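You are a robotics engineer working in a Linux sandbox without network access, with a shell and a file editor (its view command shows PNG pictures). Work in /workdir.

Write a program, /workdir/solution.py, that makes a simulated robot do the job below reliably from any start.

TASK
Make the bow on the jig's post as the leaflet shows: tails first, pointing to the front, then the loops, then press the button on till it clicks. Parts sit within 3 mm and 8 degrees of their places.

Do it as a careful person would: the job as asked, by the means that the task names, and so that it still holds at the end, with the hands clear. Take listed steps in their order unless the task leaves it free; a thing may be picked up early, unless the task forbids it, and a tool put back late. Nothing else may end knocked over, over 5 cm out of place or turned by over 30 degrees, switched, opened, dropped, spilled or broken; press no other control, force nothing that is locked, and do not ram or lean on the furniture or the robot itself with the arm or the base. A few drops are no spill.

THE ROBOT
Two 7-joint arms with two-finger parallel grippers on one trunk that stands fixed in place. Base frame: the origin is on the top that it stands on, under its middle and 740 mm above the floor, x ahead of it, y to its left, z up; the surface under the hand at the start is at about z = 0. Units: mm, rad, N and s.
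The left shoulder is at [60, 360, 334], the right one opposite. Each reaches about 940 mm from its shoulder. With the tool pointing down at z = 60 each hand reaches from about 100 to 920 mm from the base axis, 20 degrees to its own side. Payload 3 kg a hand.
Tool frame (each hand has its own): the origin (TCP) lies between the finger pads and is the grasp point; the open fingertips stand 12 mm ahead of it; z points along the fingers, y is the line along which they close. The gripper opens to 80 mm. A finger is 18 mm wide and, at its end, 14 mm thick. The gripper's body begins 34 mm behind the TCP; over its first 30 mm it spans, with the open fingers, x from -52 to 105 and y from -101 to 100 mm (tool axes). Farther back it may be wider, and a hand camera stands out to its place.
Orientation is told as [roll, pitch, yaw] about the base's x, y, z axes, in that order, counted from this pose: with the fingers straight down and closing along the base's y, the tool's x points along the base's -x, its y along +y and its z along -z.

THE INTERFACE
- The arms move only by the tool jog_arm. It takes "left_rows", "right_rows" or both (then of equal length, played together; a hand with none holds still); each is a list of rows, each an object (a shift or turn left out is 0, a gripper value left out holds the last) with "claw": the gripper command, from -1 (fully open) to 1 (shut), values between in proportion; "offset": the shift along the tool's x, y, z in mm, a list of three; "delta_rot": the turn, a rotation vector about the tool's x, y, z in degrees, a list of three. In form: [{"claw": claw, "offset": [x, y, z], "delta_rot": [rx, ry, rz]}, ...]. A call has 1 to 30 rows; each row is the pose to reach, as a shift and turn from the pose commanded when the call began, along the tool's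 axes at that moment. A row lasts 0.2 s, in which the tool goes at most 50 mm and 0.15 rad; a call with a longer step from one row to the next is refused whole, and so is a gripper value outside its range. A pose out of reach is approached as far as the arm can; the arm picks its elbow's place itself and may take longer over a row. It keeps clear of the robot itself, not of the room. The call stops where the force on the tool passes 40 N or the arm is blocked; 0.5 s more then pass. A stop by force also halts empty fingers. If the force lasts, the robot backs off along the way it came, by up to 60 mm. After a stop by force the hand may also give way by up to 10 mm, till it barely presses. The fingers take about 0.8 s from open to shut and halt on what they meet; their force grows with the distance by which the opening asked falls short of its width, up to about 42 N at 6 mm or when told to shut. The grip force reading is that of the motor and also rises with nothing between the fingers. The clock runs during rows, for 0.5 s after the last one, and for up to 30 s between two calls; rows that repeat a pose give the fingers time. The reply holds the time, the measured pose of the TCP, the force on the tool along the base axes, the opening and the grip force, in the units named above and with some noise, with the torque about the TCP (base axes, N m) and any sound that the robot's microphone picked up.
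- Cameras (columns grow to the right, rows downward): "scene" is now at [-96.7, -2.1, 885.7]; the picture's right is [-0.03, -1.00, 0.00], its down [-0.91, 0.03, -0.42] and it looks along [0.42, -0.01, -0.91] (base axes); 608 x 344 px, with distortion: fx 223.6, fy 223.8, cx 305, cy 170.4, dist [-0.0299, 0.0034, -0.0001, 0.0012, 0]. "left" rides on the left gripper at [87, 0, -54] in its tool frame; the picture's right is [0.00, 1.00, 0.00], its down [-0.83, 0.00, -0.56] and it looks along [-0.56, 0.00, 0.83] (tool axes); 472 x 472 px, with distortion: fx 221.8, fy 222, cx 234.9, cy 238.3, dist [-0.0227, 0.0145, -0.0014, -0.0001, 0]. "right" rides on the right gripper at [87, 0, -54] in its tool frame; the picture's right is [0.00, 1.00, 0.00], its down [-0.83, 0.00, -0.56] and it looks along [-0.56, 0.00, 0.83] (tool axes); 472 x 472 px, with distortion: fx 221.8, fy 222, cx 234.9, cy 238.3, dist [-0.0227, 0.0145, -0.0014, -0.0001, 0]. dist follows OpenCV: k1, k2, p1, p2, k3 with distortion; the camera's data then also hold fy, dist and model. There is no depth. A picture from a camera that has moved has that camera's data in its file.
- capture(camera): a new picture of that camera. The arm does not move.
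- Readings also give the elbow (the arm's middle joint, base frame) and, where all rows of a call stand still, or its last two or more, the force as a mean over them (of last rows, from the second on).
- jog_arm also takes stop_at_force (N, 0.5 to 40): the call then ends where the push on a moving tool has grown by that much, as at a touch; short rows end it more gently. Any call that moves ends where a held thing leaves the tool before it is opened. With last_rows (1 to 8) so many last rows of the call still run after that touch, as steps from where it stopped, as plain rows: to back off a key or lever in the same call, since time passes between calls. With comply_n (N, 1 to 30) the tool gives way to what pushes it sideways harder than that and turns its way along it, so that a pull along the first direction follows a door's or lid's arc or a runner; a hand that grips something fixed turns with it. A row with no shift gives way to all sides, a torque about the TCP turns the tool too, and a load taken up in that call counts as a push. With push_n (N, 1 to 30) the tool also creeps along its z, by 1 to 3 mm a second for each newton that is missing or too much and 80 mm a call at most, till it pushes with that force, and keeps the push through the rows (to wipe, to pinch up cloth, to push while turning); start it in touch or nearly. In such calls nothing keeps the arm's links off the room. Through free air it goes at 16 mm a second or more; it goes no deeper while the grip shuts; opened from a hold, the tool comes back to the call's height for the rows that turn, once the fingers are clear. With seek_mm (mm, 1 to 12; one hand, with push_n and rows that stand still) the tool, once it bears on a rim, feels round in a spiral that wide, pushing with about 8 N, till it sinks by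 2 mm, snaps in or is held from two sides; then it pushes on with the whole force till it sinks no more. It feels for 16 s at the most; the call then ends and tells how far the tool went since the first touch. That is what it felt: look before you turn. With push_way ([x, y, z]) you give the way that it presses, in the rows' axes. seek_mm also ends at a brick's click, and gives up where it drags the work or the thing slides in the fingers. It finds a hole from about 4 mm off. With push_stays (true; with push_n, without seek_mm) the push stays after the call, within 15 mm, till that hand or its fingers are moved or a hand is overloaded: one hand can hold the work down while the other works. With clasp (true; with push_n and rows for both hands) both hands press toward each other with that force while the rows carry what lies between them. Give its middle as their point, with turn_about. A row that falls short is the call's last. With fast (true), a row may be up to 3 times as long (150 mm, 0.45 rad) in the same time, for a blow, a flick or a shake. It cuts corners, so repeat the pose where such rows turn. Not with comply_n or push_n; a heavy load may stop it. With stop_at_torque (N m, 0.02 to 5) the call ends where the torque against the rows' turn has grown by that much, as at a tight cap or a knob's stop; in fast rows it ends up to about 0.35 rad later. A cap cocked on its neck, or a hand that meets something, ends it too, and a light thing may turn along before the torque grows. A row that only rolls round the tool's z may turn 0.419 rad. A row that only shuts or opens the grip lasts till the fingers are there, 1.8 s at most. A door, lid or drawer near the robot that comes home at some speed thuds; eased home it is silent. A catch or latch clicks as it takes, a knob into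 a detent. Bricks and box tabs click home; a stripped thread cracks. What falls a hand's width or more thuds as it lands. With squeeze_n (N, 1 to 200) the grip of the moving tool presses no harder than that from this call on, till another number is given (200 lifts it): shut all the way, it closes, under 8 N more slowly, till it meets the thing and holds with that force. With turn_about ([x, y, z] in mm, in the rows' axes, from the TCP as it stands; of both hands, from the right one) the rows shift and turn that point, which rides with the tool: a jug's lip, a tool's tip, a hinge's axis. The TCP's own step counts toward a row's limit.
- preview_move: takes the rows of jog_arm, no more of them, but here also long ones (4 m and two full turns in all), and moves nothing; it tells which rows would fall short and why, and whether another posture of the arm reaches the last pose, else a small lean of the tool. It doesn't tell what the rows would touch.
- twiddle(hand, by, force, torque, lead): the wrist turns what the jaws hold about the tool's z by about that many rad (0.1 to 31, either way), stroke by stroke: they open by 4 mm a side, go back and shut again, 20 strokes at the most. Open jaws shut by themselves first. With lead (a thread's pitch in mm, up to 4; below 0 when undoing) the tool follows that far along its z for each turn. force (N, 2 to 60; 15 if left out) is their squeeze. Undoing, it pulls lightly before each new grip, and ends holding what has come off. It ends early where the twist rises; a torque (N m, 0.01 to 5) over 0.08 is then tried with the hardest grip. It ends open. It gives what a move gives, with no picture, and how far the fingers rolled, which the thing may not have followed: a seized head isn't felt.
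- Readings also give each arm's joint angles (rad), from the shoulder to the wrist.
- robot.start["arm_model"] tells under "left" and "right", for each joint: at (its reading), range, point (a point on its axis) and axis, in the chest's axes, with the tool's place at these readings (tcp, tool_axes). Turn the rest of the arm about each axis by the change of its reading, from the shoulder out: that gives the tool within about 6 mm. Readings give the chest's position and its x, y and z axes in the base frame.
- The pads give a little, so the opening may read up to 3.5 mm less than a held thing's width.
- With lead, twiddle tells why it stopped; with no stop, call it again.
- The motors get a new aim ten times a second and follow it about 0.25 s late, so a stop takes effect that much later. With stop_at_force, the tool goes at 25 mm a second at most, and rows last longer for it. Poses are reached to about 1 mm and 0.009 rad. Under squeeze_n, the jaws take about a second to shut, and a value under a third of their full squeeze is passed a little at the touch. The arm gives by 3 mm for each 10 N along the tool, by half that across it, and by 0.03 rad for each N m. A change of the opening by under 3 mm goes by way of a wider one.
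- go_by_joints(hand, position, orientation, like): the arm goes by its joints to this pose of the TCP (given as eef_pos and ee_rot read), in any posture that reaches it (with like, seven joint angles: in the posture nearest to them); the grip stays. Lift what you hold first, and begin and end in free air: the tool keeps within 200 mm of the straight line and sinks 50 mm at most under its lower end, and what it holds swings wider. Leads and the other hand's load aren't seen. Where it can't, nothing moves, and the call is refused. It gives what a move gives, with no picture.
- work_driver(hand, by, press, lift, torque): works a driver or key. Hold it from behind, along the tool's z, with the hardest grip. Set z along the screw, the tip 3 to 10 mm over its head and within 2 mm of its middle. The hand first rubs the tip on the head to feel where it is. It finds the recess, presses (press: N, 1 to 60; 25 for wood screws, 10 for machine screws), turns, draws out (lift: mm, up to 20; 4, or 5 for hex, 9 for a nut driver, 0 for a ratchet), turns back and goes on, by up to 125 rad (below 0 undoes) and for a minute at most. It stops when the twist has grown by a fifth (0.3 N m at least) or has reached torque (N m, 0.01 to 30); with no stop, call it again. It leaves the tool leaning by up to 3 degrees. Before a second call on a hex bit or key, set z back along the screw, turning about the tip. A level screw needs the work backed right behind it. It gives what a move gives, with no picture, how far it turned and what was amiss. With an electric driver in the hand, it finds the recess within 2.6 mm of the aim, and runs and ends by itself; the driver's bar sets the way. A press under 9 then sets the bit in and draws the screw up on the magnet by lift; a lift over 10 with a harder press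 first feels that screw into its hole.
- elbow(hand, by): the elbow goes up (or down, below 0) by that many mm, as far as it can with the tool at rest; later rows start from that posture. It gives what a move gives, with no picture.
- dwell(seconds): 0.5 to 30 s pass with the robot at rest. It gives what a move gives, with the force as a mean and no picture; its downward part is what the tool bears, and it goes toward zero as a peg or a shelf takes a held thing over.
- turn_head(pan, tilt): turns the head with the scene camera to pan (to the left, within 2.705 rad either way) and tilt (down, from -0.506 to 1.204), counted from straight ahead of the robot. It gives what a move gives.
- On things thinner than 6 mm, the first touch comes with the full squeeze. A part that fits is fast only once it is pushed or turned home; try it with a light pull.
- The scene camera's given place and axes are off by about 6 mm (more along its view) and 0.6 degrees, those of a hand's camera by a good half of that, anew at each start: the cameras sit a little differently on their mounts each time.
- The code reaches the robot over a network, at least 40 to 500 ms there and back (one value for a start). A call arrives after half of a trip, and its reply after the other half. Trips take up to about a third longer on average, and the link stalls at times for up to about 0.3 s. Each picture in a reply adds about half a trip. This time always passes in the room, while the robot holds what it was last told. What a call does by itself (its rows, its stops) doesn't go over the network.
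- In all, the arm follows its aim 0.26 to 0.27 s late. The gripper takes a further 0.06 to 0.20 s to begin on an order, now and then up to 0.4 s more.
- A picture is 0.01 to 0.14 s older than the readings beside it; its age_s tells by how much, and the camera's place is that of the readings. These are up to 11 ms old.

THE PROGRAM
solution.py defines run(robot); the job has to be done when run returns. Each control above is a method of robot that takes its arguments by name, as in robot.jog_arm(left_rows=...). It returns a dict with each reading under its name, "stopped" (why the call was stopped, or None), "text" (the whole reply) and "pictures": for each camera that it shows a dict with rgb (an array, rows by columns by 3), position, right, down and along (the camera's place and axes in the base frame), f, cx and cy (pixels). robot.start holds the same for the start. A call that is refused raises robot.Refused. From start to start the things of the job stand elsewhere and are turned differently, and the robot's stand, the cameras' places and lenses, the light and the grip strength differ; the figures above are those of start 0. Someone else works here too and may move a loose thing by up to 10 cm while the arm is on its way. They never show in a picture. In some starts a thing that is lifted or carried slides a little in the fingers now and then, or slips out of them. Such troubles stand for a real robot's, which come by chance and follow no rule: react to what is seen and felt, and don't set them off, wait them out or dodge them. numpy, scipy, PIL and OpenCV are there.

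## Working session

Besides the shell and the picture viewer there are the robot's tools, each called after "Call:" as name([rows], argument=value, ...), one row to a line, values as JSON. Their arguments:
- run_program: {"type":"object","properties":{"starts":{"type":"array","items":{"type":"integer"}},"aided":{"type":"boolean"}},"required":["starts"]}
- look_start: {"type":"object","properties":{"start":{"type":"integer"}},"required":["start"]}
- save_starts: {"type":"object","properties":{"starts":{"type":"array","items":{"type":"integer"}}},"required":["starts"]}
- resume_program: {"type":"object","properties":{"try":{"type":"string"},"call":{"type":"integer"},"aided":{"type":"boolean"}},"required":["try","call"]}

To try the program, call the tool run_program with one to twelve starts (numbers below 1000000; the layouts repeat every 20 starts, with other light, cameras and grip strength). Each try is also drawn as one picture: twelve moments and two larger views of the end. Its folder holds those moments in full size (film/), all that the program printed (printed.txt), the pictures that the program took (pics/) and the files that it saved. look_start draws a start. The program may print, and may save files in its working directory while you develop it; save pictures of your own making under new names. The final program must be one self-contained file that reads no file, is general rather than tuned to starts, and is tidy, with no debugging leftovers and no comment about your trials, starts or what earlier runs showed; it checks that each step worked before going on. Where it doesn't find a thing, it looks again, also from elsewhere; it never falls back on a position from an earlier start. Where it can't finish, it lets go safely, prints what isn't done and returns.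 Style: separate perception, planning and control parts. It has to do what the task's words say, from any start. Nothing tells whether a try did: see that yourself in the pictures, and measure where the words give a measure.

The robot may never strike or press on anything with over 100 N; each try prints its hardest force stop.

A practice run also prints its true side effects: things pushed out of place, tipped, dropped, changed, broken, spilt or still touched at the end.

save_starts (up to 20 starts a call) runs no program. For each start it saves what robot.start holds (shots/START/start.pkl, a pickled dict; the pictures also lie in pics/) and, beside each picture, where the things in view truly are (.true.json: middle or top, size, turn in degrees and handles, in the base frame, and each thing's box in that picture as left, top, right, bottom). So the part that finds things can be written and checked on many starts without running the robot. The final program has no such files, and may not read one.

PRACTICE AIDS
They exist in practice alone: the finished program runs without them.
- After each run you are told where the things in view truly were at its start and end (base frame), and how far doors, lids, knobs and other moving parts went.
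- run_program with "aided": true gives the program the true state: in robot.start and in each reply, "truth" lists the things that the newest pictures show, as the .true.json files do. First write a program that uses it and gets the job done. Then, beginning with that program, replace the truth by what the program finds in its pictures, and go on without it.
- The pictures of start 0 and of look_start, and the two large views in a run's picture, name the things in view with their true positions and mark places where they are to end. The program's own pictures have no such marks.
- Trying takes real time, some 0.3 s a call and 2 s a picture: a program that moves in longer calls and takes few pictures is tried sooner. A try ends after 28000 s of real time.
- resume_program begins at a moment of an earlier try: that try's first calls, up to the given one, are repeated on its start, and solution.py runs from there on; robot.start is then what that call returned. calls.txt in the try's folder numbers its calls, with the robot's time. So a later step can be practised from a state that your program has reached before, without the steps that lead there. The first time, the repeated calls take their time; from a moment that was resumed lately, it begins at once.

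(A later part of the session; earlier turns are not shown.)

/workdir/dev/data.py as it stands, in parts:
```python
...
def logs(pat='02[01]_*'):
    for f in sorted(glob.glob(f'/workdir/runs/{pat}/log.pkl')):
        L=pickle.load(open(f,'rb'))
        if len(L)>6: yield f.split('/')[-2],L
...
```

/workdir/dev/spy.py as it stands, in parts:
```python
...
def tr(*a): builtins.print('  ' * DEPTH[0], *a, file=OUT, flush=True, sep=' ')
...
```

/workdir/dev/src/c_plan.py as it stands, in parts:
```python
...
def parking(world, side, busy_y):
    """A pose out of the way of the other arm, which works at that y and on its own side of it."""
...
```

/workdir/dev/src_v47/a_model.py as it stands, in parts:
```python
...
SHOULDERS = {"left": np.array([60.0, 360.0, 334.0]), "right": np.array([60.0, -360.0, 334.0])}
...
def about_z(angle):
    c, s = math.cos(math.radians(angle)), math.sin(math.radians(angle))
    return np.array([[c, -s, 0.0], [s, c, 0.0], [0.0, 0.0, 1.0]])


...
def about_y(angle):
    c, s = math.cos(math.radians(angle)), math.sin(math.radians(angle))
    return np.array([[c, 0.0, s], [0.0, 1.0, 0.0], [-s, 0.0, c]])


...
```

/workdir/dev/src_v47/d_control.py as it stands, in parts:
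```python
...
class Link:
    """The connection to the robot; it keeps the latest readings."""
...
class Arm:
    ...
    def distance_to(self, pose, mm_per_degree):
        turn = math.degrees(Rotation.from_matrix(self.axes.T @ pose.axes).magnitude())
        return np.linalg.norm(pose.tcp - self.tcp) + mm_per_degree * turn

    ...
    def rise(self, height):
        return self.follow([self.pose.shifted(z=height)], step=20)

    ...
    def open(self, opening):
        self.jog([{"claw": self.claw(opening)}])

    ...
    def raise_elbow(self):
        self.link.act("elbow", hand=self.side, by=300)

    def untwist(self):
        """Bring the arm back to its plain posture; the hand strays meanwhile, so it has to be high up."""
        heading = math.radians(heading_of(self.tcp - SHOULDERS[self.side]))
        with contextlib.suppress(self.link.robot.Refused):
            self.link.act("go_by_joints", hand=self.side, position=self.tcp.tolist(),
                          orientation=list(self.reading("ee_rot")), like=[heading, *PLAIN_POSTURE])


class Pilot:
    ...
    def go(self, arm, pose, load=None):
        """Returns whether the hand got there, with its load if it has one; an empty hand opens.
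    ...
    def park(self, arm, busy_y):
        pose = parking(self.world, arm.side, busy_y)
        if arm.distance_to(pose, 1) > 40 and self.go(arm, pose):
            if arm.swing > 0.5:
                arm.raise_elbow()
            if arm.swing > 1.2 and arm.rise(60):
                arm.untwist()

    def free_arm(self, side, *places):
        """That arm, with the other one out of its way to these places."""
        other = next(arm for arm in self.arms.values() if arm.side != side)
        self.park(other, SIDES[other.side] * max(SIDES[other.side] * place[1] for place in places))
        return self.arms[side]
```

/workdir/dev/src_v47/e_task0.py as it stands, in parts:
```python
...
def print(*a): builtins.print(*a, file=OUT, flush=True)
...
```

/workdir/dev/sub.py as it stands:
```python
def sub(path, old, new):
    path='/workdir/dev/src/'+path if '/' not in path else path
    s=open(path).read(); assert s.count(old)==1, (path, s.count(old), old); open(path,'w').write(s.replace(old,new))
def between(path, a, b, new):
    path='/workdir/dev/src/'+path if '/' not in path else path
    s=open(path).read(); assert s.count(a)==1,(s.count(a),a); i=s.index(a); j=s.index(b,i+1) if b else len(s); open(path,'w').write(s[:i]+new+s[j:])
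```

```bash
cd /workdir; grep -B7 -A3 "forearm on" runs/047_start161/trace.txt | cut -c1-190; sed -n '226,232p' runs/047_start161/calls.txt | tr '\n' ';'; echo; grep -B5 -A3 "forearm on" runs/038_start141/trace.txt | cut -c1-190; grep -l "arm was blocked" runs/0[234]*/trace.txt | tr '\n' ' '; ls runs/047_start161/film | tr '\n' ' '
```

```text
     > hover(Plan(right 0/-116 w25 SHIFT butt[449.1  11.8  40.6] h150 t[168.   0.] c3)) call 220
     < hover -> True 
     > recheck(right butt[445.4  13.9  10.4] h138 t[84.  0.]) call 224
       pic 38 right call 225
     > find_again(butt [445.4  13.9  10.4]) call 225
       > inspect(butt [445.4  13.9   0. ]) call 225
         elbow right [-2.505, 0.597, 2.665, 2.564, -0.286, 1.14, 0.243]
         STOP 230 stopped (right hand): the arm was blocked (forearm on something outside); the commanded pose is now the measured one
         go_by_joints right [-2.154, 0.654, 2.45, 2.391, -0.293, 1.51, 0.115]
         pic 39 left call 233
         pic 40 right call 238
226 360.9 s preview_move;227 365.9 s jog_arm;228 367.0 s elbow;229 368.4 s jog_arm;230 370.9 s go_by_joints;231 371.0 s preview_move;232 374.9 s jog_arm;
   > put_down(right butt[500.7 226.3   0.6] h60 t[14.  0.]) call 353
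     = feel_down(right Pose[502. 229.  26.  60. -32.  -0.] 4 3) -> 0.8 
   < put_down -> True 
   > find_again(butt [500.7 226.3   0.6]) call 357
     > inspect(butt [500.7 226.3   0. ]) call 357
       STOP 359 stopped in row 15 (right hand): the arm was blocked (forearm on something outside); the commanded pose is now the measured one
       = go(right Pose[ 431. -280.  340.   12.    0.    0.]) -> False 
          at Pose[ 431. -268.  336.   13.   -1.    0.] [1.038, -0.696, -0.712, 2.56, -0.471, 1.173, 0.421]
       pic 52 left call 362
runs/037_start148/trace.txt runs/038_start141/trace.txt runs/043_start156/trace.txt runs/044_start156/trace.txt runs/044_start164/trace.txt runs/045_start153/trace.txt runs/047_start161/trace.txt 00_0s.png 01_39s.png 02_63s.png 03_96s.png 04_139s.png 05_176s.png 06_243s.png 07_320s.png 08_462s.png 09_642s.png 10_727s.png 11_833s.png 
```

```bash
cd /workdir; for r in 037_start148 045_start153; do grep -B2 -A2 "arm was blocked" runs/$r/trace.txt | cut -c1-170; done; python3 - <<'EOF'
import cv2,glob,numpy as np
fs=['runs/047_start161/film/00_0s.png','runs/047_start161/film/11_833s.png']+sorted(glob.glob('runs/045_start156/film/*.png'))[-1:]+sorted(glob.glob('runs/041_start162/film/*.png'))[-1:]
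ims=[cv2.resize(cv2.imread(f),(608,344)) for f in fs]
cv2.imwrite('/tmp/a.png',np.vstack([np.hstack(ims[:2]),np.hstack(ims[2:])]))
EOF
```

```text
   > approach(stri[ 219.7 -302.4    0. ] h110) call 78
     > hover(Plan(right 0/45 w50 SHIFT stri[ 179.7 -142.4    0. ] h110 c72)) call 78
       STOP 82 stopped in row 18 (right hand): the arm was blocked (arm near the robot's body); the commanded pose is now the measured one
       = go(right Pose[ 193. -229.   72.  110.   45.    0.]) -> False 
          at Pose[ 238. -250.   73.   97.   40.   -0.] [0.178, 0.003, 0.672, 2.958, -0.719, 0.833, -0.176]
   > find_again(butt [498.3 -17.3   0.2]) call 269
     > inspect(butt [498.3 -17.3   0. ]) call 269
       STOP 271 stopped in row 4 (right hand): the arm was blocked (forearm on something outside); the commanded pose is now the measured one
       = go(right Pose[ 440. -347.  340.    2.    0.    0.]) -> False 
          at Pose[ 477. -108.   99.  121.  -32.   -1.] [-0.894, 0.935, 1.182, 2.37, -0.576, 0.623, -1.417]
```

View /tmp/a.png

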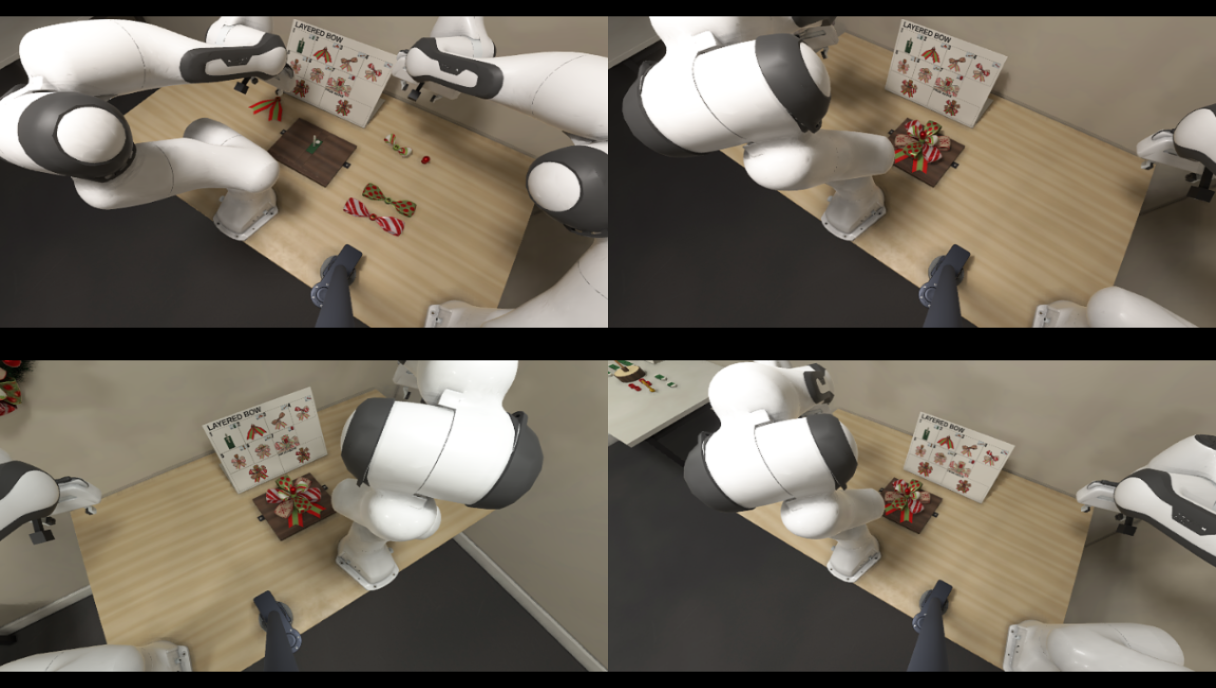

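```bash
cd /workdir; cat > /tmp/el.py <<'EOF'
exec(open('/workdir/dev/data.py').read())
def elbow(j):
    R=about_z(np.degrees(j[0]))@about_y(np.degrees(j[1])); p=SHOULDERS['right']+R@(0,0,316); return p+R@about_z(np.degrees(j[2]))@(82.5,0,0)
print('check',elbow([0.159,-0.154,0.082]),'contacts',[elbow(j).round() for j in ([-2.154,0.654,2.45],[1.038,-0.696,-0.712],[-0.894,0.935,1.182])])
for pat in ('03[2-7]*','041*','042*'):
  for name,L in logs(pat):
    y=L[-1]['seen']['green bow back']['centre'][1]
    if y<100: continue
    es=[(e['read']['right_elbow'][1],e['tag'][-14:]) for e in L]
    js=[json.loads(m) for m in re.findall(r'(?:elbow|go_by_joints) right (\[.*\])',open(f'/workdir/runs/{name}/trace.txt').read())]
    if y>300 or min(es)[0]<-480: print(name[-8:],y,min(es),[round(elbow(j)[1]) for j in js],'swing %.1f'%max(abs(e['read']['right_joint angles'][2]) for e in L))
EOF
timeout 400 python3 /tmp/el.py
```

```text
check [  91.29 -348.14  658.87] contacts [array([  26., -507.,  623.]), array([  28., -521.,  617.]), array([ 290., -525.,  496.])]
_start58 320.0 (-406.9, 'y measure_post') [] swing 0.1
start102 320.0 (-432.9, 'review_bow') [] swing 0.6
start111 320.0 (-438.6, 'review_bow') [] swing 0.6
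start118 320.0 (-428.5, 'review_bow') [] swing 0.6
start122 320.0 (-449.4, 'review_bow') [] swing 0.6
start141 320.0 (-402.0, 'add:snow take') [] swing 0.6
start142 320.0 (-429.6, 't inspect:butt') [-417] swing 0.6
start151 320.0 (-439.0, 'review_bow') [] swing 0.6
start162 320.0 (-429.0, 'review_bow') [] swing 0.6
start171 320.0 (-443.6, 'review_bow') [-405] swing 0.6
start173 320.0 (-399.8, 'add:tail take') [] swing 0.7
start173 320.0 (-402.0, 'add:snow take') [] swing 0.2
```

```bash
cd /workdir; cat > /tmp/ed7.py <<'EOF'
exec(open('/workdir/dev/sub.py').read())
between('d_control.py','    def park(self, arm, busy_y):','    def free_arm(','''    def park(self, arm, busy_y):
        """Take the arm aside, with its elbow up so that it keeps off the walls."""
        pose = parking(self.world, arm.side, busy_y)
        if arm.distance_to(pose, 1) > 40:
            if arm.swing > 0.7:
                arm.raise_elbow()
            if self.go(arm, pose) and arm.swing > 0.5:
                arm.raise_elbow()
                if arm.swing > 1.2 and arm.rise(60):
                    arm.untwist()

''')
EOF
python3 /tmp/ed7.py; cat >> dev/rig_flip.py <<'EOF'
_act = Link.act; YMIN = [0]
def _act2(self, control, **k):
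    r = _act(self, control, **k)
    if r['right_elbow'][1] < min(YMIN[0], -450): YMIN[0] = r['right_elbow'][1]; tr('ELBOW', control, r['right_elbow'], r['right_joint angles'], STACK[-2:])
    return r
Link.act = _act2
EOF
dev/build.sh dev /workdir/dev/rig_flip.py
```

```text
2294 /workdir/solution.py
```

Call:
run_program(starts=[161,153,141,162], aided=true)

```text
start 161: the program ran to its end; ended at 632 s after 380 calls; force stops 0; side effects: none; picture: runs/048_start161/film.png
truly, at the start (base frame, mm): banded ribbon tails middle [438.0, 588.0, 6.0], turned -87.0 degrees; snowflake ribbon loops middle [151.0, 543.0, 15.0], turned 87.0 degrees; red striped ribbon loops middle [224.0, 1.0, 15.0], turned -85.0 degrees; dotted ribbon loops middle [308.0, -12.0, 15.0], turned -86.0 degrees; small lime ribbon loops middle [532.0, 68.0, 20.0], turned -108.0 degrees; red bow button middle [533.0, -45.0, 17.0], turned -52.0 degrees; green bow back middle [360.0, 320.0, 51.0], turned -90.0 degrees; bow leaflet middle [643.0, 426.0, 133.0], turned -89.0 degrees
truly, at the end (base frame, mm): banded ribbon tails middle [305.0, 319.0, 25.0], turned -89.0 degrees; snowflake ribbon loops middle [361.0, 320.0, 46.0], turned -60.0 degrees; red striped ribbon loops middle [361.0, 320.0, 58.0], turned 60.0 degrees; dotted ribbon loops middle [360.0, 320.0, 70.0], turned 0.0 degrees; small lime ribbon loops middle [360.0, 321.0, 87.0], turned -89.0 degrees; red bow button middle [360.0, 320.0, 96.0], turned 85.0 degrees
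The bow is made.
true turns [1, 0, 0, 0, 1] calls 380 recover find_again find_again find_again recover find_again

start 153: the program ran to its end; ended at 644 s after 364 calls; force stops 0; side effects: none; picture: runs/048_start153/film.png
truly, at the start (base frame, mm): banded ribbon tails middle [437.0, 629.0, 6.0], turned -103.0 degrees; red striped ribbon loops middle [195.0, 42.0, 15.0], turned -67.0 degrees; dotted ribbon loops middle [335.0, 33.0, 15.0], turned -90.0 degrees; small lime ribbon loops middle [469.0, 73.0, 20.0], turned -79.0 degrees; red bow button middle [445.0, -92.0, 17.0], turned 139.0 degrees; bow leaflet middle [652.0, 357.0, 133.0], turned -94.0 degrees; green bow back middle [360.0, 320.0, 51.0], turned -90.0 degrees
truly, at the end (base frame, mm): banded ribbon tails middle [304.0, 320.0, 25.0], turned -91.0 degrees; snowflake ribbon loops middle [360.0, 320.0, 46.0], turned 120.0 degrees; red striped ribbon loops middle [360.0, 320.0, 58.0], turned 60.0 degrees; dotted ribbon loops middle [360.0, 319.0, 70.0], turned 0.0 degrees; small lime ribbon loops middle [360.0, 319.0, 87.0], turned -90.0 degrees; red bow button middle [531.0, -82.0, 13.0], turned 77.0 degrees
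Stopped: the button didn't go on the post.
Not done: the button: not on the post.
true turns [-1, 0, 0, 0, 0] calls 364 recover find_again find_again find_again find_again recover STOP !go

start 141: the program ran to its end; ended at 602 s after 373 calls; force stops 0; side effects: none; picture: runs/048_start141/film.png
truly, at the start (base frame, mm): banded ribbon tails middle [438.0, 588.0, 6.0], turned -87.0 degrees; red striped ribbon loops middle [224.0, 1.0, 15.0], turned -85.0 degrees; dotted ribbon loops middle [308.0, -12.0, 15.0], turned -86.0 degrees; small lime ribbon loops middle [532.0, 68.0, 20.0], turned -108.0 degrees; red bow button middle [533.0, -45.0, 17.0], turned -52.0 degrees; bow leaflet middle [643.0, 426.0, 133.0], turned -89.0 degrees; green bow back middle [360.0, 320.0, 51.0], turned -90.0 degrees
truly, at the end (base frame, mm): banded ribbon tails middle [305.0, 320.0, 25.0], turned -90.0 degrees; snowflake ribbon loops middle [361.0, 320.0, 46.0], turned -60.0 degrees; red striped ribbon loops middle [360.0, 320.0, 58.0], turned 61.0 degrees; dotted ribbon loops middle [361.0, 320.0, 70.0], turned 1.0 degrees; small lime ribbon loops middle [360.0, 320.0, 87.0], turned -89.0 degrees; red bow button middle [360.0, 320.0, 96.0], turned 155.0 degrees
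The bow is made.
true turns [0, 0, 1, 1, 1] calls 373 !take find_again recover slip recover find_again find_again find_again recover

start 162: the program ran to its end; ended at 814 s after 446 calls; force stops 0; side effects: none; picture: runs/048_start162/film.png
truly, at the start (base frame, mm): banded ribbon tails middle [535.0, 641.0, 6.0], turned -132.0 degrees; red striped ribbon loops middle [159.0, 114.0, 15.0], turned -55.0 degrees; dotted ribbon loops middle [324.0, -4.0, 15.0], turned -82.0 degrees; small lime ribbon loops middle [454.0, 50.0, 20.0], turned -109.0 degrees; red bow button middle [585.0, -38.0, 17.0], turned -26.0 degrees; bow leaflet middle [620.0, 236.0, 133.0], turned -91.0 degrees; green bow back middle [360.0, 320.0, 51.0], turned -90.0 degrees
truly, at the end (base frame, mm): banded ribbon tails middle [305.0, 321.0, 25.0], turned -90.0 degrees; snowflake ribbon loops middle [360.0, 320.0, 46.0], turned 120.0 degrees; red striped ribbon loops middle [360.0, 321.0, 58.0], turned 59.0 degrees; dotted ribbon loops middle [360.0, 320.0, 70.0], turned 0.0 degrees; small lime ribbon loops middle [360.0, 320.0, 87.0], turned -88.0 degrees; red bow button middle [360.0, 320.0, 96.0], turned 66.0 degrees
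The bow is made.
true turns [0, 0, -1, 0, 2] calls 446 recover find_again find_again find_again find_again find_again recover find_again
```

```bash
cd /workdir; grep -E "ELBOW|was blocked" runs/048*/trace.txt | sed 's/runs.048_start//; s/.trace.txt: */ /' | cut -c1-170
```

```text
141 ELBOW jog_arm [-2.4, -464.8, 635.8] [0.716, -0.592, -0.456, 2.562, -0.279, 1.14, 0.243] ['inspect:butt', 'go']
141 ELBOW jog_arm [-22.8, -466.1, 630.3] [0.578, -0.62, -0.55, 2.56, -0.337, 1.148, 0.286] ['inspect:butt', 'go']
141 ELBOW jog_arm [5.2, -485.0, 629.0] [0.829, -0.628, -0.559, 2.56, -0.347, 1.154, 0.295] ['inspect:butt', 'go']
153 ELBOW jog_arm [302.8, -451.8, 534.9] [-0.59, 0.728, 0.853, 2.454, -0.005, 0.374, -1.906] ['put_down:butt', 'feel_down']
153 ELBOW jog_arm [255.3, -453.2, 577.8] [-0.785, 0.578, 1.084, 2.503, 0.075, 0.508, -1.89] ['add:butt', 'put_down:butt']
153 STOP 364 stopped in row 9 (right hand): the arm was blocked (forearm on something outside); the commanded pose is now the measured one
153 ELBOW jog_arm [72.2, -512.0, 621.4] [1.211, -0.599, -0.913, 2.637, -0.623, 0.925, 0.606] ['withdraw', 'go']
161 ELBOW jog_arm [-18.9, -478.0, 629.5] [0.632, -0.642, -0.611, 2.552, -0.384, 1.171, 0.323] ['inspect:butt', 'go']
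```

```bash
cd /workdir; awk '/> add\(butt/,0' runs/048_start153/trace.txt | grep -E "RIG|< inspect|< recheck|< approach|> hover" | cut -c1-120 | sed 's/  */ /g' | tail -22
```

```text
 > hover(Plan(right 180/66 w25.0 SHIFT butt[544.7 -79.6 0.6] h300 t[14. 0.] c36)) call 329
 < recheck -> butt[524.9 -80.8 33. ] h0 t[180. 0.] ERR[-6.1 1.2 33. -0. ] tilt90 cpu 3
 > hover(Plan(right 180/150 w25.0 SHIFT butt[511.8 -67.7 21.2] h315 t[115. 0.] c3)) call 332
 < recheck -> butt[547.7 -84.4 10.4] h174 t[84. 0.] ERR[16.7 -2.4 10.4 0. ] tilt90 cpu 3
 > hover(Plan(right 180/66 w25.0 SHIFT butt[545.2 -80.1 0.6] h300 t[14. 0.] c36)) call 335
 < recheck -> butt[524.9 -81.3 33. ] h0 t[180. 0.] ERR[-6.1 0.7 33. -0. ] tilt90 cpu 3
 > hover(Plan(right 180/150 w25.0 SHIFT butt[511.8 -68.2 21.2] h315 t[115. 0.] c3)) call 338
 < recheck -> butt[547.2 -83.9 10.4] h174 t[84. 0.] ERR[16.2 -1.9 10.4 0. ] tilt90 cpu 3
 > hover(Plan(right 180/66 w25.0 SHIFT butt[544.7 -79.6 0.6] h300 t[14. 0.] c36)) call 341
 < recheck -> butt[524.9 -80.8 33. ] h0 t[180. 0.] ERR[-6.1 1.2 33. -0. ] tilt90 
 > hover(Plan(right 180/150 w25.0 SHIFT butt[511.8 -67.7 21.2] h315 t[115. 0.] c3)) call 344
 < recheck -> butt[547.2 -83.9 10.4] h174 t[84. 0.] ERR[16.2 -1.9 10.4 0. ] tilt90 cpu 3
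 > hover(Plan(right 180/66 w25.0 SHIFT butt[544.7 -79.6 0.6] h300 t[14. 0.] c36)) call 347
 < recheck -> butt[524.9 -80.8 33. ] h0 t[180. 0.] ERR[-6.1 1.2 33. -0. ] tilt90 cpu 3
 > hover(Plan(right 180/150 w25.0 SHIFT butt[511.8 -67.7 21.2] h315 t[115. 0.] c3)) call 350
 < recheck -> butt[547.1 -85. 10.4] h171 t[84. 0.] ERR[16.1 -3. 10.4 0. ] tilt90 cpu 3
 > hover(Plan(right 180/66 w25.0 SHIFT butt[544.6 -80.7 0.6] h300 t[14. 0.] c35)) call 353
 < recheck -> butt[524.9 -80.8 33. ] h0 t[180. 0.] ERR[-6.1 1.2 33. -0. ] tilt90 
 > hover(Plan(right 180/150 w25.0 SHIFT butt[511.8 -67.7 21.2] h315 t[115. 0.] c3)) call 356
 < recheck -> butt[547.2 -83.9 10.4] h174 t[84. 0.] ERR[16.2 -1.9 10.4 0. ] tilt90 cpu 4
 > hover(Plan(right 180/66 w25.0 SHIFT butt[544.7 -79.6 0.6] h300 t[14. 0.] c36)) call 359
 < recheck -> butt[524.9 -80.8 33. ] h0 t[180. 0.] ERR[-6.1 1.2 33. -0. ] tilt90 
```

```bash
cd /workdir; ls dev dev/src; wc -l dev/src/*; ls runs | tail -5
```

```text
dev:
ba.py
base.py
build.sh
cams.pkl
data.py
drag.py
e1.py
e10.py
e11.py
e12.py
e13.py
e14.py
e2.py
e3.py
e4.py
e5.py
e6.py
e7.py
e8.py
e9.py
hard.py
hist.py
insp.py
jn.py
land.sh
lay.py
layouts.pkl
learn.py
learn2.py
learn3.py
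lint.py
logsheet.py
m1.py
mc.py
mont.py
mount0.pkl
mounts.pkl
moved.py
plantest.py
pr.sh
pt.py
rect.py
rest.py
rig_bow.py
rig_drop.py
rig_flip.py
rig_topple.py
rig_turn.py
solution_v40.py
spy.py
src
src_aided
src_v28
src_v34
src_v40
src_v47
st1.py
state.py
sub.py
t1.py
tr.sh
vis.py

dev/src:
a_model.py
b_perception.py
c_plan.py
d_control.py
e_task.py
e_task0.py
   439 dev/src/a_model.py
   537 dev/src/b_perception.py
   567 dev/src/c_plan.py
   216 dev/src/d_control.py
   391 dev/src/e_task.py
   163 dev/src/e_task0.py
  2313 total
047_start168
048_start141
048_start153
048_start161
048_start162
```

```bash
cd /workdir; cat dev/src/e_task.py
```

```text
# ======================================================================================
# The task
# ======================================================================================

SURVEY_HEIGHT, SEARCH_HEIGHT, INSPECTION_HEIGHT = 380.0, 300.0, 220.0
SEARCH_PLACES = np.array([(x, sign * y, 0) for x, y in ((-130, 260), (110, 300), (0, 500)) for sign in (1, -1)]
                         + [(-120, 0, 0)], float)
SHIFT_AND_TURN, TURN_ONLY = (0.5, 0.5, 0, 1, 0, 0), (0, 0, 0, 1, 0, 0)
ATTEMPTS = 14
STRAY_LIMIT = 7.0       # a hand that is so far off its aim has missed the post
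HEADING_LIMIT = 8.0
LOOPS_AIM, TAILS_AIM = 3.0, 1.8     # turns that are let pass; the tails' middle is off the post, so a turn shifts it


def needed(result, failure):
    if result is None:
        raise GiveUp(failure)
    return result


class Scout:
    """Takes the cameras to where they can see, and keeps the world up to date."""

    def __init__(self, pilot):
        self.pilot, self.world = pilot, pilot.world

    def survey(self):
        """Find the jig, the leaflet, the wall and the parts."""
        world, arms, pictures = self.world, self.pilot.arms, self.pilot.link.readings["pictures"]
        first_views = [arm.view(pictures[side]) for side, arm in arms.items()]
        for arm in arms.values():
            arm.follow([Pose(at_height(arm.tcp, SURVEY_HEIGHT), arm.pose.yaw, 0.0)], opening=OPEN)
        rough = world.board = needed(first(find_board([view]) for view in self.scene_views(pictures["scene"])),
                                     "the jig wasn't found")
        for side in sorted(SIDES, key=lambda side: -SIDES[side] * rough.centre[1]):
            beside_jig = rough.to_world(np.array([20, 290 * SIDES[side], 0]))
            self.pilot.go(arms[side], lookout(side, beside_jig, SURVEY_HEIGHT))
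        views = [arm.view() for arm in arms.values()]
        for view, first_view in zip(views, first_views):
            view.camera.mount = find_mount([first_view, view])
            view.camera.wood = find_wood(view)

        def glances(*places):
            yield views
            yield from ([view] for view in self.views_of(rough.to_world(np.array(places)), SURVEY_HEIGHT))

        board = first(fit_board(seen, rough, 24) for seen in glances((0, 60, 0), (0, -60, 0)))
        world.board = needed(board, "the jig's post wasn't found")
        world.post = Column(board.centre, POST_RADIUS, POST_TOP)
        leaflet = first(find_leaflet(seen, board) for seen in glances((80, 0, 0), (80, 200, 0), (80, -200, 0)))
        world.leaflet = needed(leaflet, "the leaflet wasn't found")
        world.wall = find_wall(views, board, world.leaflet)
        world.loose = find_parts(views, world, RECIPE)
        self.search(RECIPE, board.to_world(SEARCH_PLACES))
        world.first_places = [part.base for part in world.loose.values()]
        self.measure_post()

    def scene_views(self, picture):
        """The head's view as it was, then with the arms apart and the head turned."""
        camera = Camera(None)
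        yield View(picture, camera)
        for side, arm in self.pilot.arms.items():
            self.pilot.go(arm, Pose(at_height(SHOULDERS[side] + (380, 60 * SIDES[side], 0), SURVEY_HEIGHT), 0.0, 0.0))
        for pan in (0.0, 0.4, -0.4):
            self.pilot.link.act("turn_head", pan=pan, tilt=1.05)
            yield View(self.pilot.link.picture("scene"), camera)

    def view_from(self, side, pose):
        arm = self.pilot.free_arm(side, pose.tcp)
        return arm.view() if self.pilot.go(arm, pose) else None

    def views_of(self, places, height):
        """A view from above on each of the places that a hand can get over."""
        for place in places:
            view = first(self.view_from(side, pose) for side, pose in lookouts(self.world, place, height)[:3])
            if view is not None:
                yield view

    def measure_post(self):
        """Place the post from close by, by its flanks and by the plate at its foot."""
        world = self.world
        for side in sorted(SIDES, key=lambda side: -SIDES[side] * world.post.centre[1]):
            views = [view for pose in post_lookouts(world, side) if (view := self.view_from(side, pose))]
            board = fit_board(views, world.board, 6) if len(views) > 1 else None
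            if board is not None:
                flanks = fit_post(views, board)
                centre = board.centre if flanks is None else (board.centre + flanks) / 2
                world.board, world.post = replace(board, centre=centre), replace(world.post, centre=centre)
                return
        raise GiveUp("the jig's post wasn't seen from close by")

    def search(self, kinds, places):
        """Look at the places till none of these parts is missing."""
        views = self.views_of(places, SEARCH_HEIGHT)
        while (missing := [kind for kind in kinds if kind not in self.world.loose]) and (view := next(views, None)):
            self.world.loose.update(find_parts([view], self.world, missing))

    def find_again(self, kind, place):
        """Find a part that is not where it should be, however it lies; it was last known to be near that place."""
        self.world.loose.pop(kind, None)
        others = sorted(self.world.board.to_world(SEARCH_PLACES), key=lambda other: flat_distance(other, place))
        part = first(self.inspect(kind, at_height(spot, 0)) for spot in (place, *others))
        if part is not None and not part.on_table and flat_distance(part.base, place) > 90:
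            part = self.inspect(kind, at_height(part.base, 0)) or part
        self.world.loose[kind] = needed(part, f"the {kind.name} couldn't be found")
        return part

    def find_dropped(self, kind, place):
        """Find a part that has got away; if it has dropped down the post onto its seat, it may stay there."""
        part, seat = self.find_again(kind, place), self.world.seated(kind)
        if kind.bands and np.linalg.norm(part.base - seat.base) < 6:
            self.world.stack(replace(seat, heading=part.heading))

    def inspect(self, kind, place):
        views = list(self.views_of([place + (0, 70, 0), place - (0, 70, 0)], INSPECTION_HEIGHT))
        return find_resting(views, self.world, kind, place) if len(views) > 1 else None

    def recheck(self, arm, part):
        """Look at a part on the table from the hand over it; returns it as it lies now, or None if it isn't there."""
        found = find_from_close(arm.view(), self.world, part)
        self.world.loose.update(found)
        return found.get(part.kind)

    def on_post(self, kind, arm):
        """The part as it sits on the post, seen from that hand or else from above; or None."""
        seat = self.world.seated(kind)
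        places = seat.base + np.array([(0, 0, 0), (-40, 40, 0)])
        views = itertools.chain([arm.view()], self.views_of(places, 210))
        return first(measure_part(view, seat, TURN_ONLY, kind.period / 2) for view in views)

    def review_bow(self):
        """Measure from above, top down, how the ribbon parts on the post are turned."""
        stacked = self.world.stacked
        for view in itertools.islice(self.views_of([self.world.post.centre], INSPECTION_HEIGHT), 1):
            covers = []
            for kind, part in reversed(list(stacked.items())):
                if kind.bands:
                    swing = 30 if covers else kind.period / 2
                    stacked[kind] = measure_part(view, part, TURN_ONLY, swing, covers) or part
                covers.append(stacked[kind])


class Builder:
    """Puts the parts on the post one by one, and checks each step."""

    def __init__(self, robot):
        self.world, self.hold = World(), None
        self.bow_in_doubt = False       # after a mishap, which may have turned the top part
        self.pilot = Pilot(robot, self.world)
        self.scout, self.arms = Scout(self.pilot), self.pilot.arms

    def build(self):
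        self.scout.survey()
        for kind in RECIPE:
            self.add(kind)
        self.scout.review_bow()

    def add(self, kind):
        world, failed = self.world, []
        for arm in self.arms.values():
            if arm.swing > 1.2:
                self.pilot.park(arm, world.post.centre[1])
        for _ in range(ATTEMPTS):
            if kind not in world.loose:
                self.scout.find_again(kind, world.post.centre)
            part = world.loose[kind]
            if self.bow_in_doubt and part.on_table:
                self.straighten()
            plan = self.approach(part, failed)
            if plan is not None and not self.carry_out(plan):
                failed.append(plan)
                if not part.on_table:
                    self.scout.find_again(kind, part.base)
            if kind in world.stacked:
                return self.align(kind)
        raise GiveUp(f"the {kind.name} didn't go on the post")

    def approach(self, part, failed):
        """Bring a hand over the part; returns the plan to go on with, or None if there has to be a new one."""
        world = self.world
        for plan in Planner(world, part.kind, failed).plans(part):
            arm = self.arms[plan.side]
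            if self.hover(plan):
                if part.on_table or part.is_toppled:
                    seen = self.scout.recheck(arm, part)
                    if seen is None:
                        seen = self.scout.find_again(part.kind, part.base)
                        if not (seen.is_near(part) and self.hover(plan)):
                            return None
                    plan = plan.updated(seen)
                    if not seen.is_near(part) or not hand_fits(world, plan.side, plan.grasp, plan.part, TIGHT):
                        return None
                if not plan.grasp.width or any(map(arm.can_follow, errands(world, plan))):
                    return plan
            failed.append(plan)
        raise GiveUp(f"no hand can take the {part.kind.name}")

    def hover(self, plan):
        arm = self.pilot.free_arm(plan.side, self.world.post.centre, plan.part.base, plan.goal.base)
        return self.pilot.go(arm, plan.grip.shifted(z=HOVER))

    def carry_out(self, plan):
        """Returns False if the plan itself proved bad; a part that slips out is looked for again."""
        arm, kind = self.arms[plan.side], plan.part.kind
        if not self.lower_to(arm, plan.grip, plan.grasp):
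            return False
        if not plan.grasp.width:
            return self.slide(arm, plan)
        if not self.take(arm, plan):
            return False
        done = self.carry(arm, plan) and (self.seat(arm, plan) if plan.onto_post else self.put_down(arm, plan.goal))
        if self.hold is not None and not arm.holds:
            self.recover(arm, kind)
            return True
        if not done:
            self.bow_in_doubt = True
            self.put_back(arm, plan.part)
        elif plan.part.is_toppled:
            self.scout.find_again(kind, plan.goal.base)
        return done

    def lower_to(self, arm, grip, grasp):
        """Feel down to the pose with the fingers apart; goes back up if they land on something."""
        start = arm.pose
        if (arm.follow([grip.shifted(z=30)], step=10, opening=grasp.opening) and arm.settle(grip.shifted(z=22))
                and arm.feel_down(grip, 4) < 3.5):
            return True
        arm.follow([replace(arm.pose, tcp=at_height(arm.tcp, start.tcp[2]))], step=10)
        return False

    def slide(self, arm, plan):
        way = unit(plan.goal.base - plan.part.base)
        arrived = arm.follow([plan.grasp.pose(plan.side, plan.goal).shifted(*6 * way)], step=4, stop_at_force=8)
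        arm.follow([arm.pose.shifted(*-5 * way)])
        arm.rise(HOVER)
        self.scout.find_again(plan.part.kind, plan.goal.base)
        return arrived

    def take(self, arm, plan):
        """Shut the fingers, and see how the part has settled between them."""
        arm.shut(BUTTON_SQUEEZE if plan.part.kind is BUTTON else HUB_SQUEEZE)
        if abs(arm.opening - plan.grasp.width) > 5:
            arm.open(plan.grasp.opening)
            arm.rise(HOVER)
            return False
        self.hold = Hold(arm.side, arm.pose, plan.part)
        if plan.grasp.on_hub:
            seen = measure_part(arm.view(), self.hold.centred().part, SHIFT_AND_TURN, leeway=3)
            self.hold = Hold(arm.side, arm.pose, seen or plan.part).centred()
        return True

    def carry(self, arm, plan):
        arm.rise(HOVER)
        return self.pilot.go(arm, self.hold.pose_for(plan.goal).shifted(z=plan.descent), self.hold.load)

    def put_down(self, arm, goal):
        """Lower the part from over the goal to the table, and let go."""
        arm.feel_down(self.hold.pose_for(goal).shifted(z=1), 4, 3)
        if not arm.holds:
            return False
        self.world.loose[goal.kind] = replace(goal, heading=self.hold.carried_to(arm.pose).heading)
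        self.let_go(arm, HOVER)
        return True

    def put_back(self, arm, part):
        """Return the part to where it was taken from."""
        base = self.hold.carried_to(arm.pose).base
        over_place = flat_distance(base, part.base) < 6
        if not over_place:
            arm.rise(max(0.0, POST_TOP + POST_GAP - base[2]))
            over_place = self.pilot.go(arm, self.hold.pose_for(part).shifted(z=HOVER), self.hold.load)
        if not (over_place and self.put_down(arm, part)):
            if arm.holds:
                raise GiveUp(f"the {part.kind.name} couldn't be put back")
            self.recover(arm, part.kind)

    def let_go(self, arm, height):
        """Part the fingers a little, draw them up by that height, and only then open them wide."""
        arm.open(arm.opening + 7)
        self.hold = None
        arm.follow([arm.pose.shifted(z=height)], step=8)
        arm.follow([arm.pose.shifted(z=15)], opening=OPEN)

    def recover(self, arm, kind):
        """Find a part that has slipped out of the fingers."""
        place, self.bow_in_doubt = self.hold.carried_to(arm.pose).base, True
        self.let_go(arm, max(0.0, POST_TOP + 14 - place[2]))
        self.scout.find_dropped(kind, place)

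    def seat(self, arm, plan):
        """From over the post, thread the part on and let it go on its seat."""
        kind = plan.part.kind
        if kind.bands:
            self.review_hold(arm)
        aim, arm.heard = self.hold.pose_for(plan.goal), ""
        if not (arm.settle(aim.shifted(z=plan.descent - 3)) and self.thread(arm, aim, plan)):
            return False
        if kind is BUTTON and not self.press_home(arm):
            return False
        self.let_go(arm, max(20.0, POST_TOP + 14 - plan.goal.base[2]))
        seen = plan.goal if kind is BUTTON else self.scout.on_post(kind, arm)
        if seen is None:
            self.scout.find_dropped(kind, plan.goal.base)
        else:
            self.world.stack(seen)
        return True

    def review_hold(self, arm):
        """Allow for any turn of the part in the fingers."""
        expected = self.hold.carried_to(arm.pose)
        seen = measure_part(arm.view(), expected, SHIFT_AND_TURN, swing=16)
        if seen is not None:
            self.hold = Hold(arm.side, arm.pose, replace(expected, heading=seen.heading))

    def thread(self, arm, aim, plan):
        """Lower the part along the post; where it catches, give way and feel round. Returns whether it got down."""
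        def is_on_course():
            return arm.holds and flat_distance(arm.tcp, aim.tcp) < STRAY_LIMIT

        goal, short = aim, arm.feel_down(aim, 3.5 if plan.part.kind is BUTTON else 6, 3)
        for attempt in range(4):
            if short <= 5 or not is_on_course():
                break
            if attempt:
                arm.seek_down()
                goal = replace(aim, tcp=at_height(arm.tcp, aim.tcp[2]))
            short = arm.feel_down(goal, 10, 2, comply_n=2)
        return short <= 5 and is_on_course()

    def press_home(self, arm):
        """Press the button till it clicks; where no click is heard, a light pull tells whether it is fast."""
        for force in (12, 20, 30):
            if "snap" not in arm.heard:
                arm.feel_down(arm.pose.shifted(z=-8), force, 1.5)
        return "snap" in arm.heard or not arm.follow([arm.pose.shifted(z=12)], step=1.5, stop_at_force=5) and arm.holds

    def straighten(self):
        """Look at the bow anew, and set its top part right."""
        self.bow_in_doubt = False
        if self.world.stacked:
            self.scout.review_bow()
            self.align(list(self.world.stacked)[-1])

    def align(self, kind):
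        """Lift the top part a little by its hub and turn it, if it doesn't point as the leaflet shows."""
        world = self.world
        for attempt in range(3):
            part = world.stacked[kind]
            if not kind.bands or abs(world.turn_needed(part)) <= (LOOPS_AIM if kind.is_loops else TAILS_AIM):
                return
            for side, grasp in turning_grasps(world, part)[attempt:attempt + 4]:
                arm, grip = self.pilot.free_arm(side, part.base), grasp.pose(side, part)
                clearance = max(30.0, POST_TOP + 14 - part.base[2])
                if self.pilot.go(arm, grip.shifted(z=clearance + 15)) and self.lower_to(arm, grip, grasp):
                    arm.shut(HUB_SQUEEZE)
                    part = measure_part(arm.view(), part, TURN_ONLY, swing=10) or part
                    hold, turn = Hold(side, arm.pose, part), world.turn_needed(part)
                    arm.rise(3)
                    arm.follow([hold.pose_for(replace(part, heading=part.heading + share * turn)).shifted(z=3)
                                for share in span(0, 1, 0.1)], stop_at_force=15)
                    self.let_go(arm, clearance)
                    world.stacked[kind] = self.scout.on_post(kind, arm) or hold.carried_to(arm.pose)
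                    break

    def faults(self):
        """What is not as the leaflet shows it."""
        stacked = self.world.stacked
        turns = {kind: abs(self.world.turn_needed(part)) for kind, part in stacked.items() if kind.bands}
        return ([f"the {kind.name}: not on the post" for kind in RECIPE if kind not in stacked]
                + [f"the {kind.name}: {turn:.0f} degrees off" for kind, turn in turns.items() if turn > HEADING_LIMIT])

    def withdraw(self):
        """Set down whatever is still held, and take both hands clear."""
        self.pilot.link.calls_left = 60
        for arm in self.arms.values():
            if self.hold is not None and self.hold.side == arm.side:
                arm.feel_down(arm.pose.shifted(z=-self.hold.carried_to(arm.pose).base[2]), 4, 3)
                self.let_go(arm, POST_TOP)
            if self.world.board is not None:
                self.pilot.park(arm, self.world.board.centre[1])


def run(robot):
    builder = Builder(robot)
    for step in (builder.build, builder.withdraw):
        try:
            step()
        except (GiveUp, robot.Refused) as reason:
            print(f"Stopped: {reason}.")
    faults = builder.faults()
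    print("Not done: " + "; ".join(faults) + "." if faults else "The bow is made.")
```

```bash
cd /workdir; cat dev/src/d_control.py
```

```text
# ======================================================================================
# Control
# ======================================================================================

CALL_BUDGET = 1500
ROW_TURN = 7.4          # the longest turn in one row
HUB_SQUEEZE, BUTTON_SQUEEZE = 25, 200
PLAIN_POSTURE = (-0.5, 0.0, 2.5, 0.0, 1.1, 0.0)     # the joints after the first, with the elbow up


class GiveUp(Exception):
    """The job can't be finished; the message tells why."""


class Link:
    """The connection to the robot; it keeps the latest readings."""

    def __init__(self, robot):
        self.robot, self.readings, self.calls_left = robot, robot.start, CALL_BUDGET

    def ask(self, control, **arguments):
        self.calls_left -= 1
        if self.calls_left < 0:
            raise GiveUp("it took too many moves")
        return getattr(self.robot, control)(**arguments)

    def act(self, control, **arguments):
        self.readings = self.ask(control, **arguments)
        return self.readings

    def picture(self, camera):
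        return self.ask("capture", camera=camera)["pictures"][camera]


class Arm:
    """Moves of one arm, given as poses in the base frame."""

    def __init__(self, link, side):
        self.link, self.side = link, side
        self.yaw = wound(side, Pose(self.tcp, math.degrees(self.reading("ee_rot")[2]), 0.0)).yaw
        self.camera = Camera(CAMERA_MOUNT)
        self.heard = ""

    def reading(self, name):
        return self.link.readings[f"{self.side}_{name}"]

    @property
    def tcp(self):
        return np.array(self.reading("eef_pos"), float)

    @property
    def axes(self):
        return Rotation.from_euler("xyz", self.reading("ee_rot")).as_matrix() @ FINGERS_DOWN

    @property
    def opening(self):
        return self.reading("grip_width")

    @property
    def pose(self):
        roll, lean, yaw = np.degrees(self.reading("ee_rot"))
        return Pose(self.tcp, self.yaw + wrap(yaw - self.yaw), lean, roll)

    @property
    def holds(self):
        return 10 < self.opening < OPEN - 15

    @property
    def met_something(self):
        """Whether the last move was stopped, other than to keep clear of the robot itself."""
        stopped = self.link.readings["stopped"]
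        return bool(stopped) and "near the robot" not in stopped

    def view(self, picture=None):
        return View(picture or self.link.picture(self.side), self.camera, self.tcp, self.axes, self.opening)

    def rows(self, poses):
        """The poses as rows; a turn goes on past half a circle the way it began."""
        rows, last = [], np.zeros(3)
        for pose in poses:
            turn = Rotation.from_matrix(self.axes.T @ pose.axes).as_rotvec(degrees=True)
            other_way = turn * (1 - 360 / max(np.linalg.norm(turn), 1e-6))
            last = min(turn, other_way, key=lambda way: np.linalg.norm(way - last))
            rows.append({"offset": ((pose.tcp - self.tcp) @ self.axes).tolist(), "delta_rot": last.tolist()})
        return rows

    def jog(self, rows, **options):
        """Play the rows; returns why they were stopped, or None."""
        reply = self.link.act("jog_arm", **{f"{self.side}_rows": rows}, **options)
        self.heard += "".join(line for line in reply["text"].splitlines() if line.startswith("heard"))
        return reply["stopped"]

    def can_follow(self, poses):
        reply = self.link.ask("preview_move", **{f"{self.side}_rows": self.rows(poses)})
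        return f"{self.side} hand would fall short" not in reply

    def follow(self, poses, step=42.0, opening=None, **options):
        """Go through the poses; returns whether the hand got to the last one."""
        steps = self.even_steps([self.pose, *poses], step)
        for first in range(0, len(steps), 22):
            chunk = steps[first:first + 22]
            rows = self.rows(chunk)
            if opening is not None:
                rows[0]["claw"] = self.claw(opening)
            stopped = self.jog(rows + rows[-1:], **options)
            self.yaw = min(chunk, key=lambda pose: self.distance_to(pose, 2.0)).yaw
            if stopped or self.distance_to(chunk[-1], 1.5) > 6:
                return False
        return True

    def distance_to(self, pose, mm_per_degree):
        turn = math.degrees(Rotation.from_matrix(self.axes.T @ pose.axes).magnitude())
        return np.linalg.norm(pose.tcp - self.tcp) + mm_per_degree * turn

    @staticmethod
    def even_steps(poses, step):
        """Poses along the path that are near enough to each other for one row each."""
        lengths = [max(np.linalg.norm(b.tcp - a.tcp) / step,
                       math.hypot(b.yaw - a.yaw, b.lean - a.lean, b.roll - a.roll) / ROW_TURN)
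                   for a, b in zip(poses, poses[1:])]
        marks = np.r_[0, np.cumsum(np.maximum(lengths, 1e-6))]
        steps = []
        for mark in np.linspace(0, marks[-1], math.ceil(marks[-1]) + 1)[1:]:
            leg = min(np.searchsorted(marks, mark), len(poses) - 1) - 1
            steps.append(poses[leg].towards(poses[leg + 1], (mark - marks[leg]) / (marks[leg + 1] - marks[leg])))
        return steps

    def settle(self, pose):
        """Go to a near pose, and correct what is left over."""
        for _ in range(3):
            if not self.follow([pose], step=20):
                return False
            if self.distance_to(pose, 0.5) < 0.6:
                break
        return True

    def feel_down(self, pose, force, step=4.0, **options):
        """Go down to the pose till something is touched; returns how far above it the hand ended."""
        self.follow([pose], step=step, stop_at_force=force, **options)
        return self.tcp[2] - pose.tcp[2]

    def seek_down(self):
        """Press down lightly, and feel round till what is held sinks in."""
        self.jog([{}], push_n=8, seek_mm=6, push_way=(self.axes.T @ (0, 0, -1)).tolist())

    def rise(self, height):
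        return self.follow([self.pose.shifted(z=height)], step=20)

    @staticmethod
    def claw(opening):
        return float(np.clip(1 - 2 * opening / OPEN, -1, 1))

    def open(self, opening):
        self.jog([{"claw": self.claw(opening)}])

    def shut(self, force):
        self.jog([{"claw": 1.0}], squeeze_n=force)

    @property
    def swing(self):
        """How far the upper arm is twisted, in rad; the elbow swings aside when the hand nears the base."""
        return abs(self.reading("joint angles")[2])

    def raise_elbow(self):
        self.link.act("elbow", hand=self.side, by=300)

    def untwist(self):
        """Bring the arm back to its plain posture; the hand strays meanwhile, so it has to be high up."""
        heading = math.radians(heading_of(self.tcp - SHOULDERS[self.side]))
        with contextlib.suppress(self.link.robot.Refused):
            self.link.act("go_by_joints", hand=self.side, position=self.tcp.tolist(),
                          orientation=list(self.reading("ee_rot")), like=[heading, *PLAIN_POSTURE])


class Pilot:
    """Takes the arms across the table, clear of each other and of what is known to be there."""

    def __init__(self, robot, world):
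        self.link, self.world = Link(robot), world
        self.arms = {side: Arm(self.link, side) for side in SIDES}

    def go(self, arm, pose, load=None):
        """Returns whether the hand got there, with its load if it has one; an empty hand opens.

        An arm that falls short tries again with its elbow up; one that meets something does not.
        """
        for attempt in range(3):
            if load is not None and not arm.holds:
                return False
            if attempt:
                arm.raise_elbow()
            path = next(filter(arm.can_follow, Router(self.world, arm.side, arm.pose, pose, load).choices()), None)
            if path and arm.follow(path, opening=OPEN if load is None else None):
                return load is None or arm.holds
            if arm.met_something if path else attempt:
                break
        return False

    def park(self, arm, busy_y):
        """Take the arm aside, with its elbow up so that it keeps off the walls."""
        pose = parking(self.world, arm.side, busy_y)
        if arm.distance_to(pose, 1) > 40:
            if arm.swing > 0.7:
                arm.raise_elbow()
            if self.go(arm, pose) and arm.swing > 0.5:
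                arm.raise_elbow()
                if arm.swing > 1.2 and arm.rise(60):
                    arm.untwist()

    def free_arm(self, side, *places):
        """That arm, with the other one out of its way to these places."""
        other = next(arm for arm in self.arms.values() if arm.side != side)
        self.park(other, SIDES[other.side] * max(SIDES[other.side] * place[1] for place in places))
        return self.arms[side]
```

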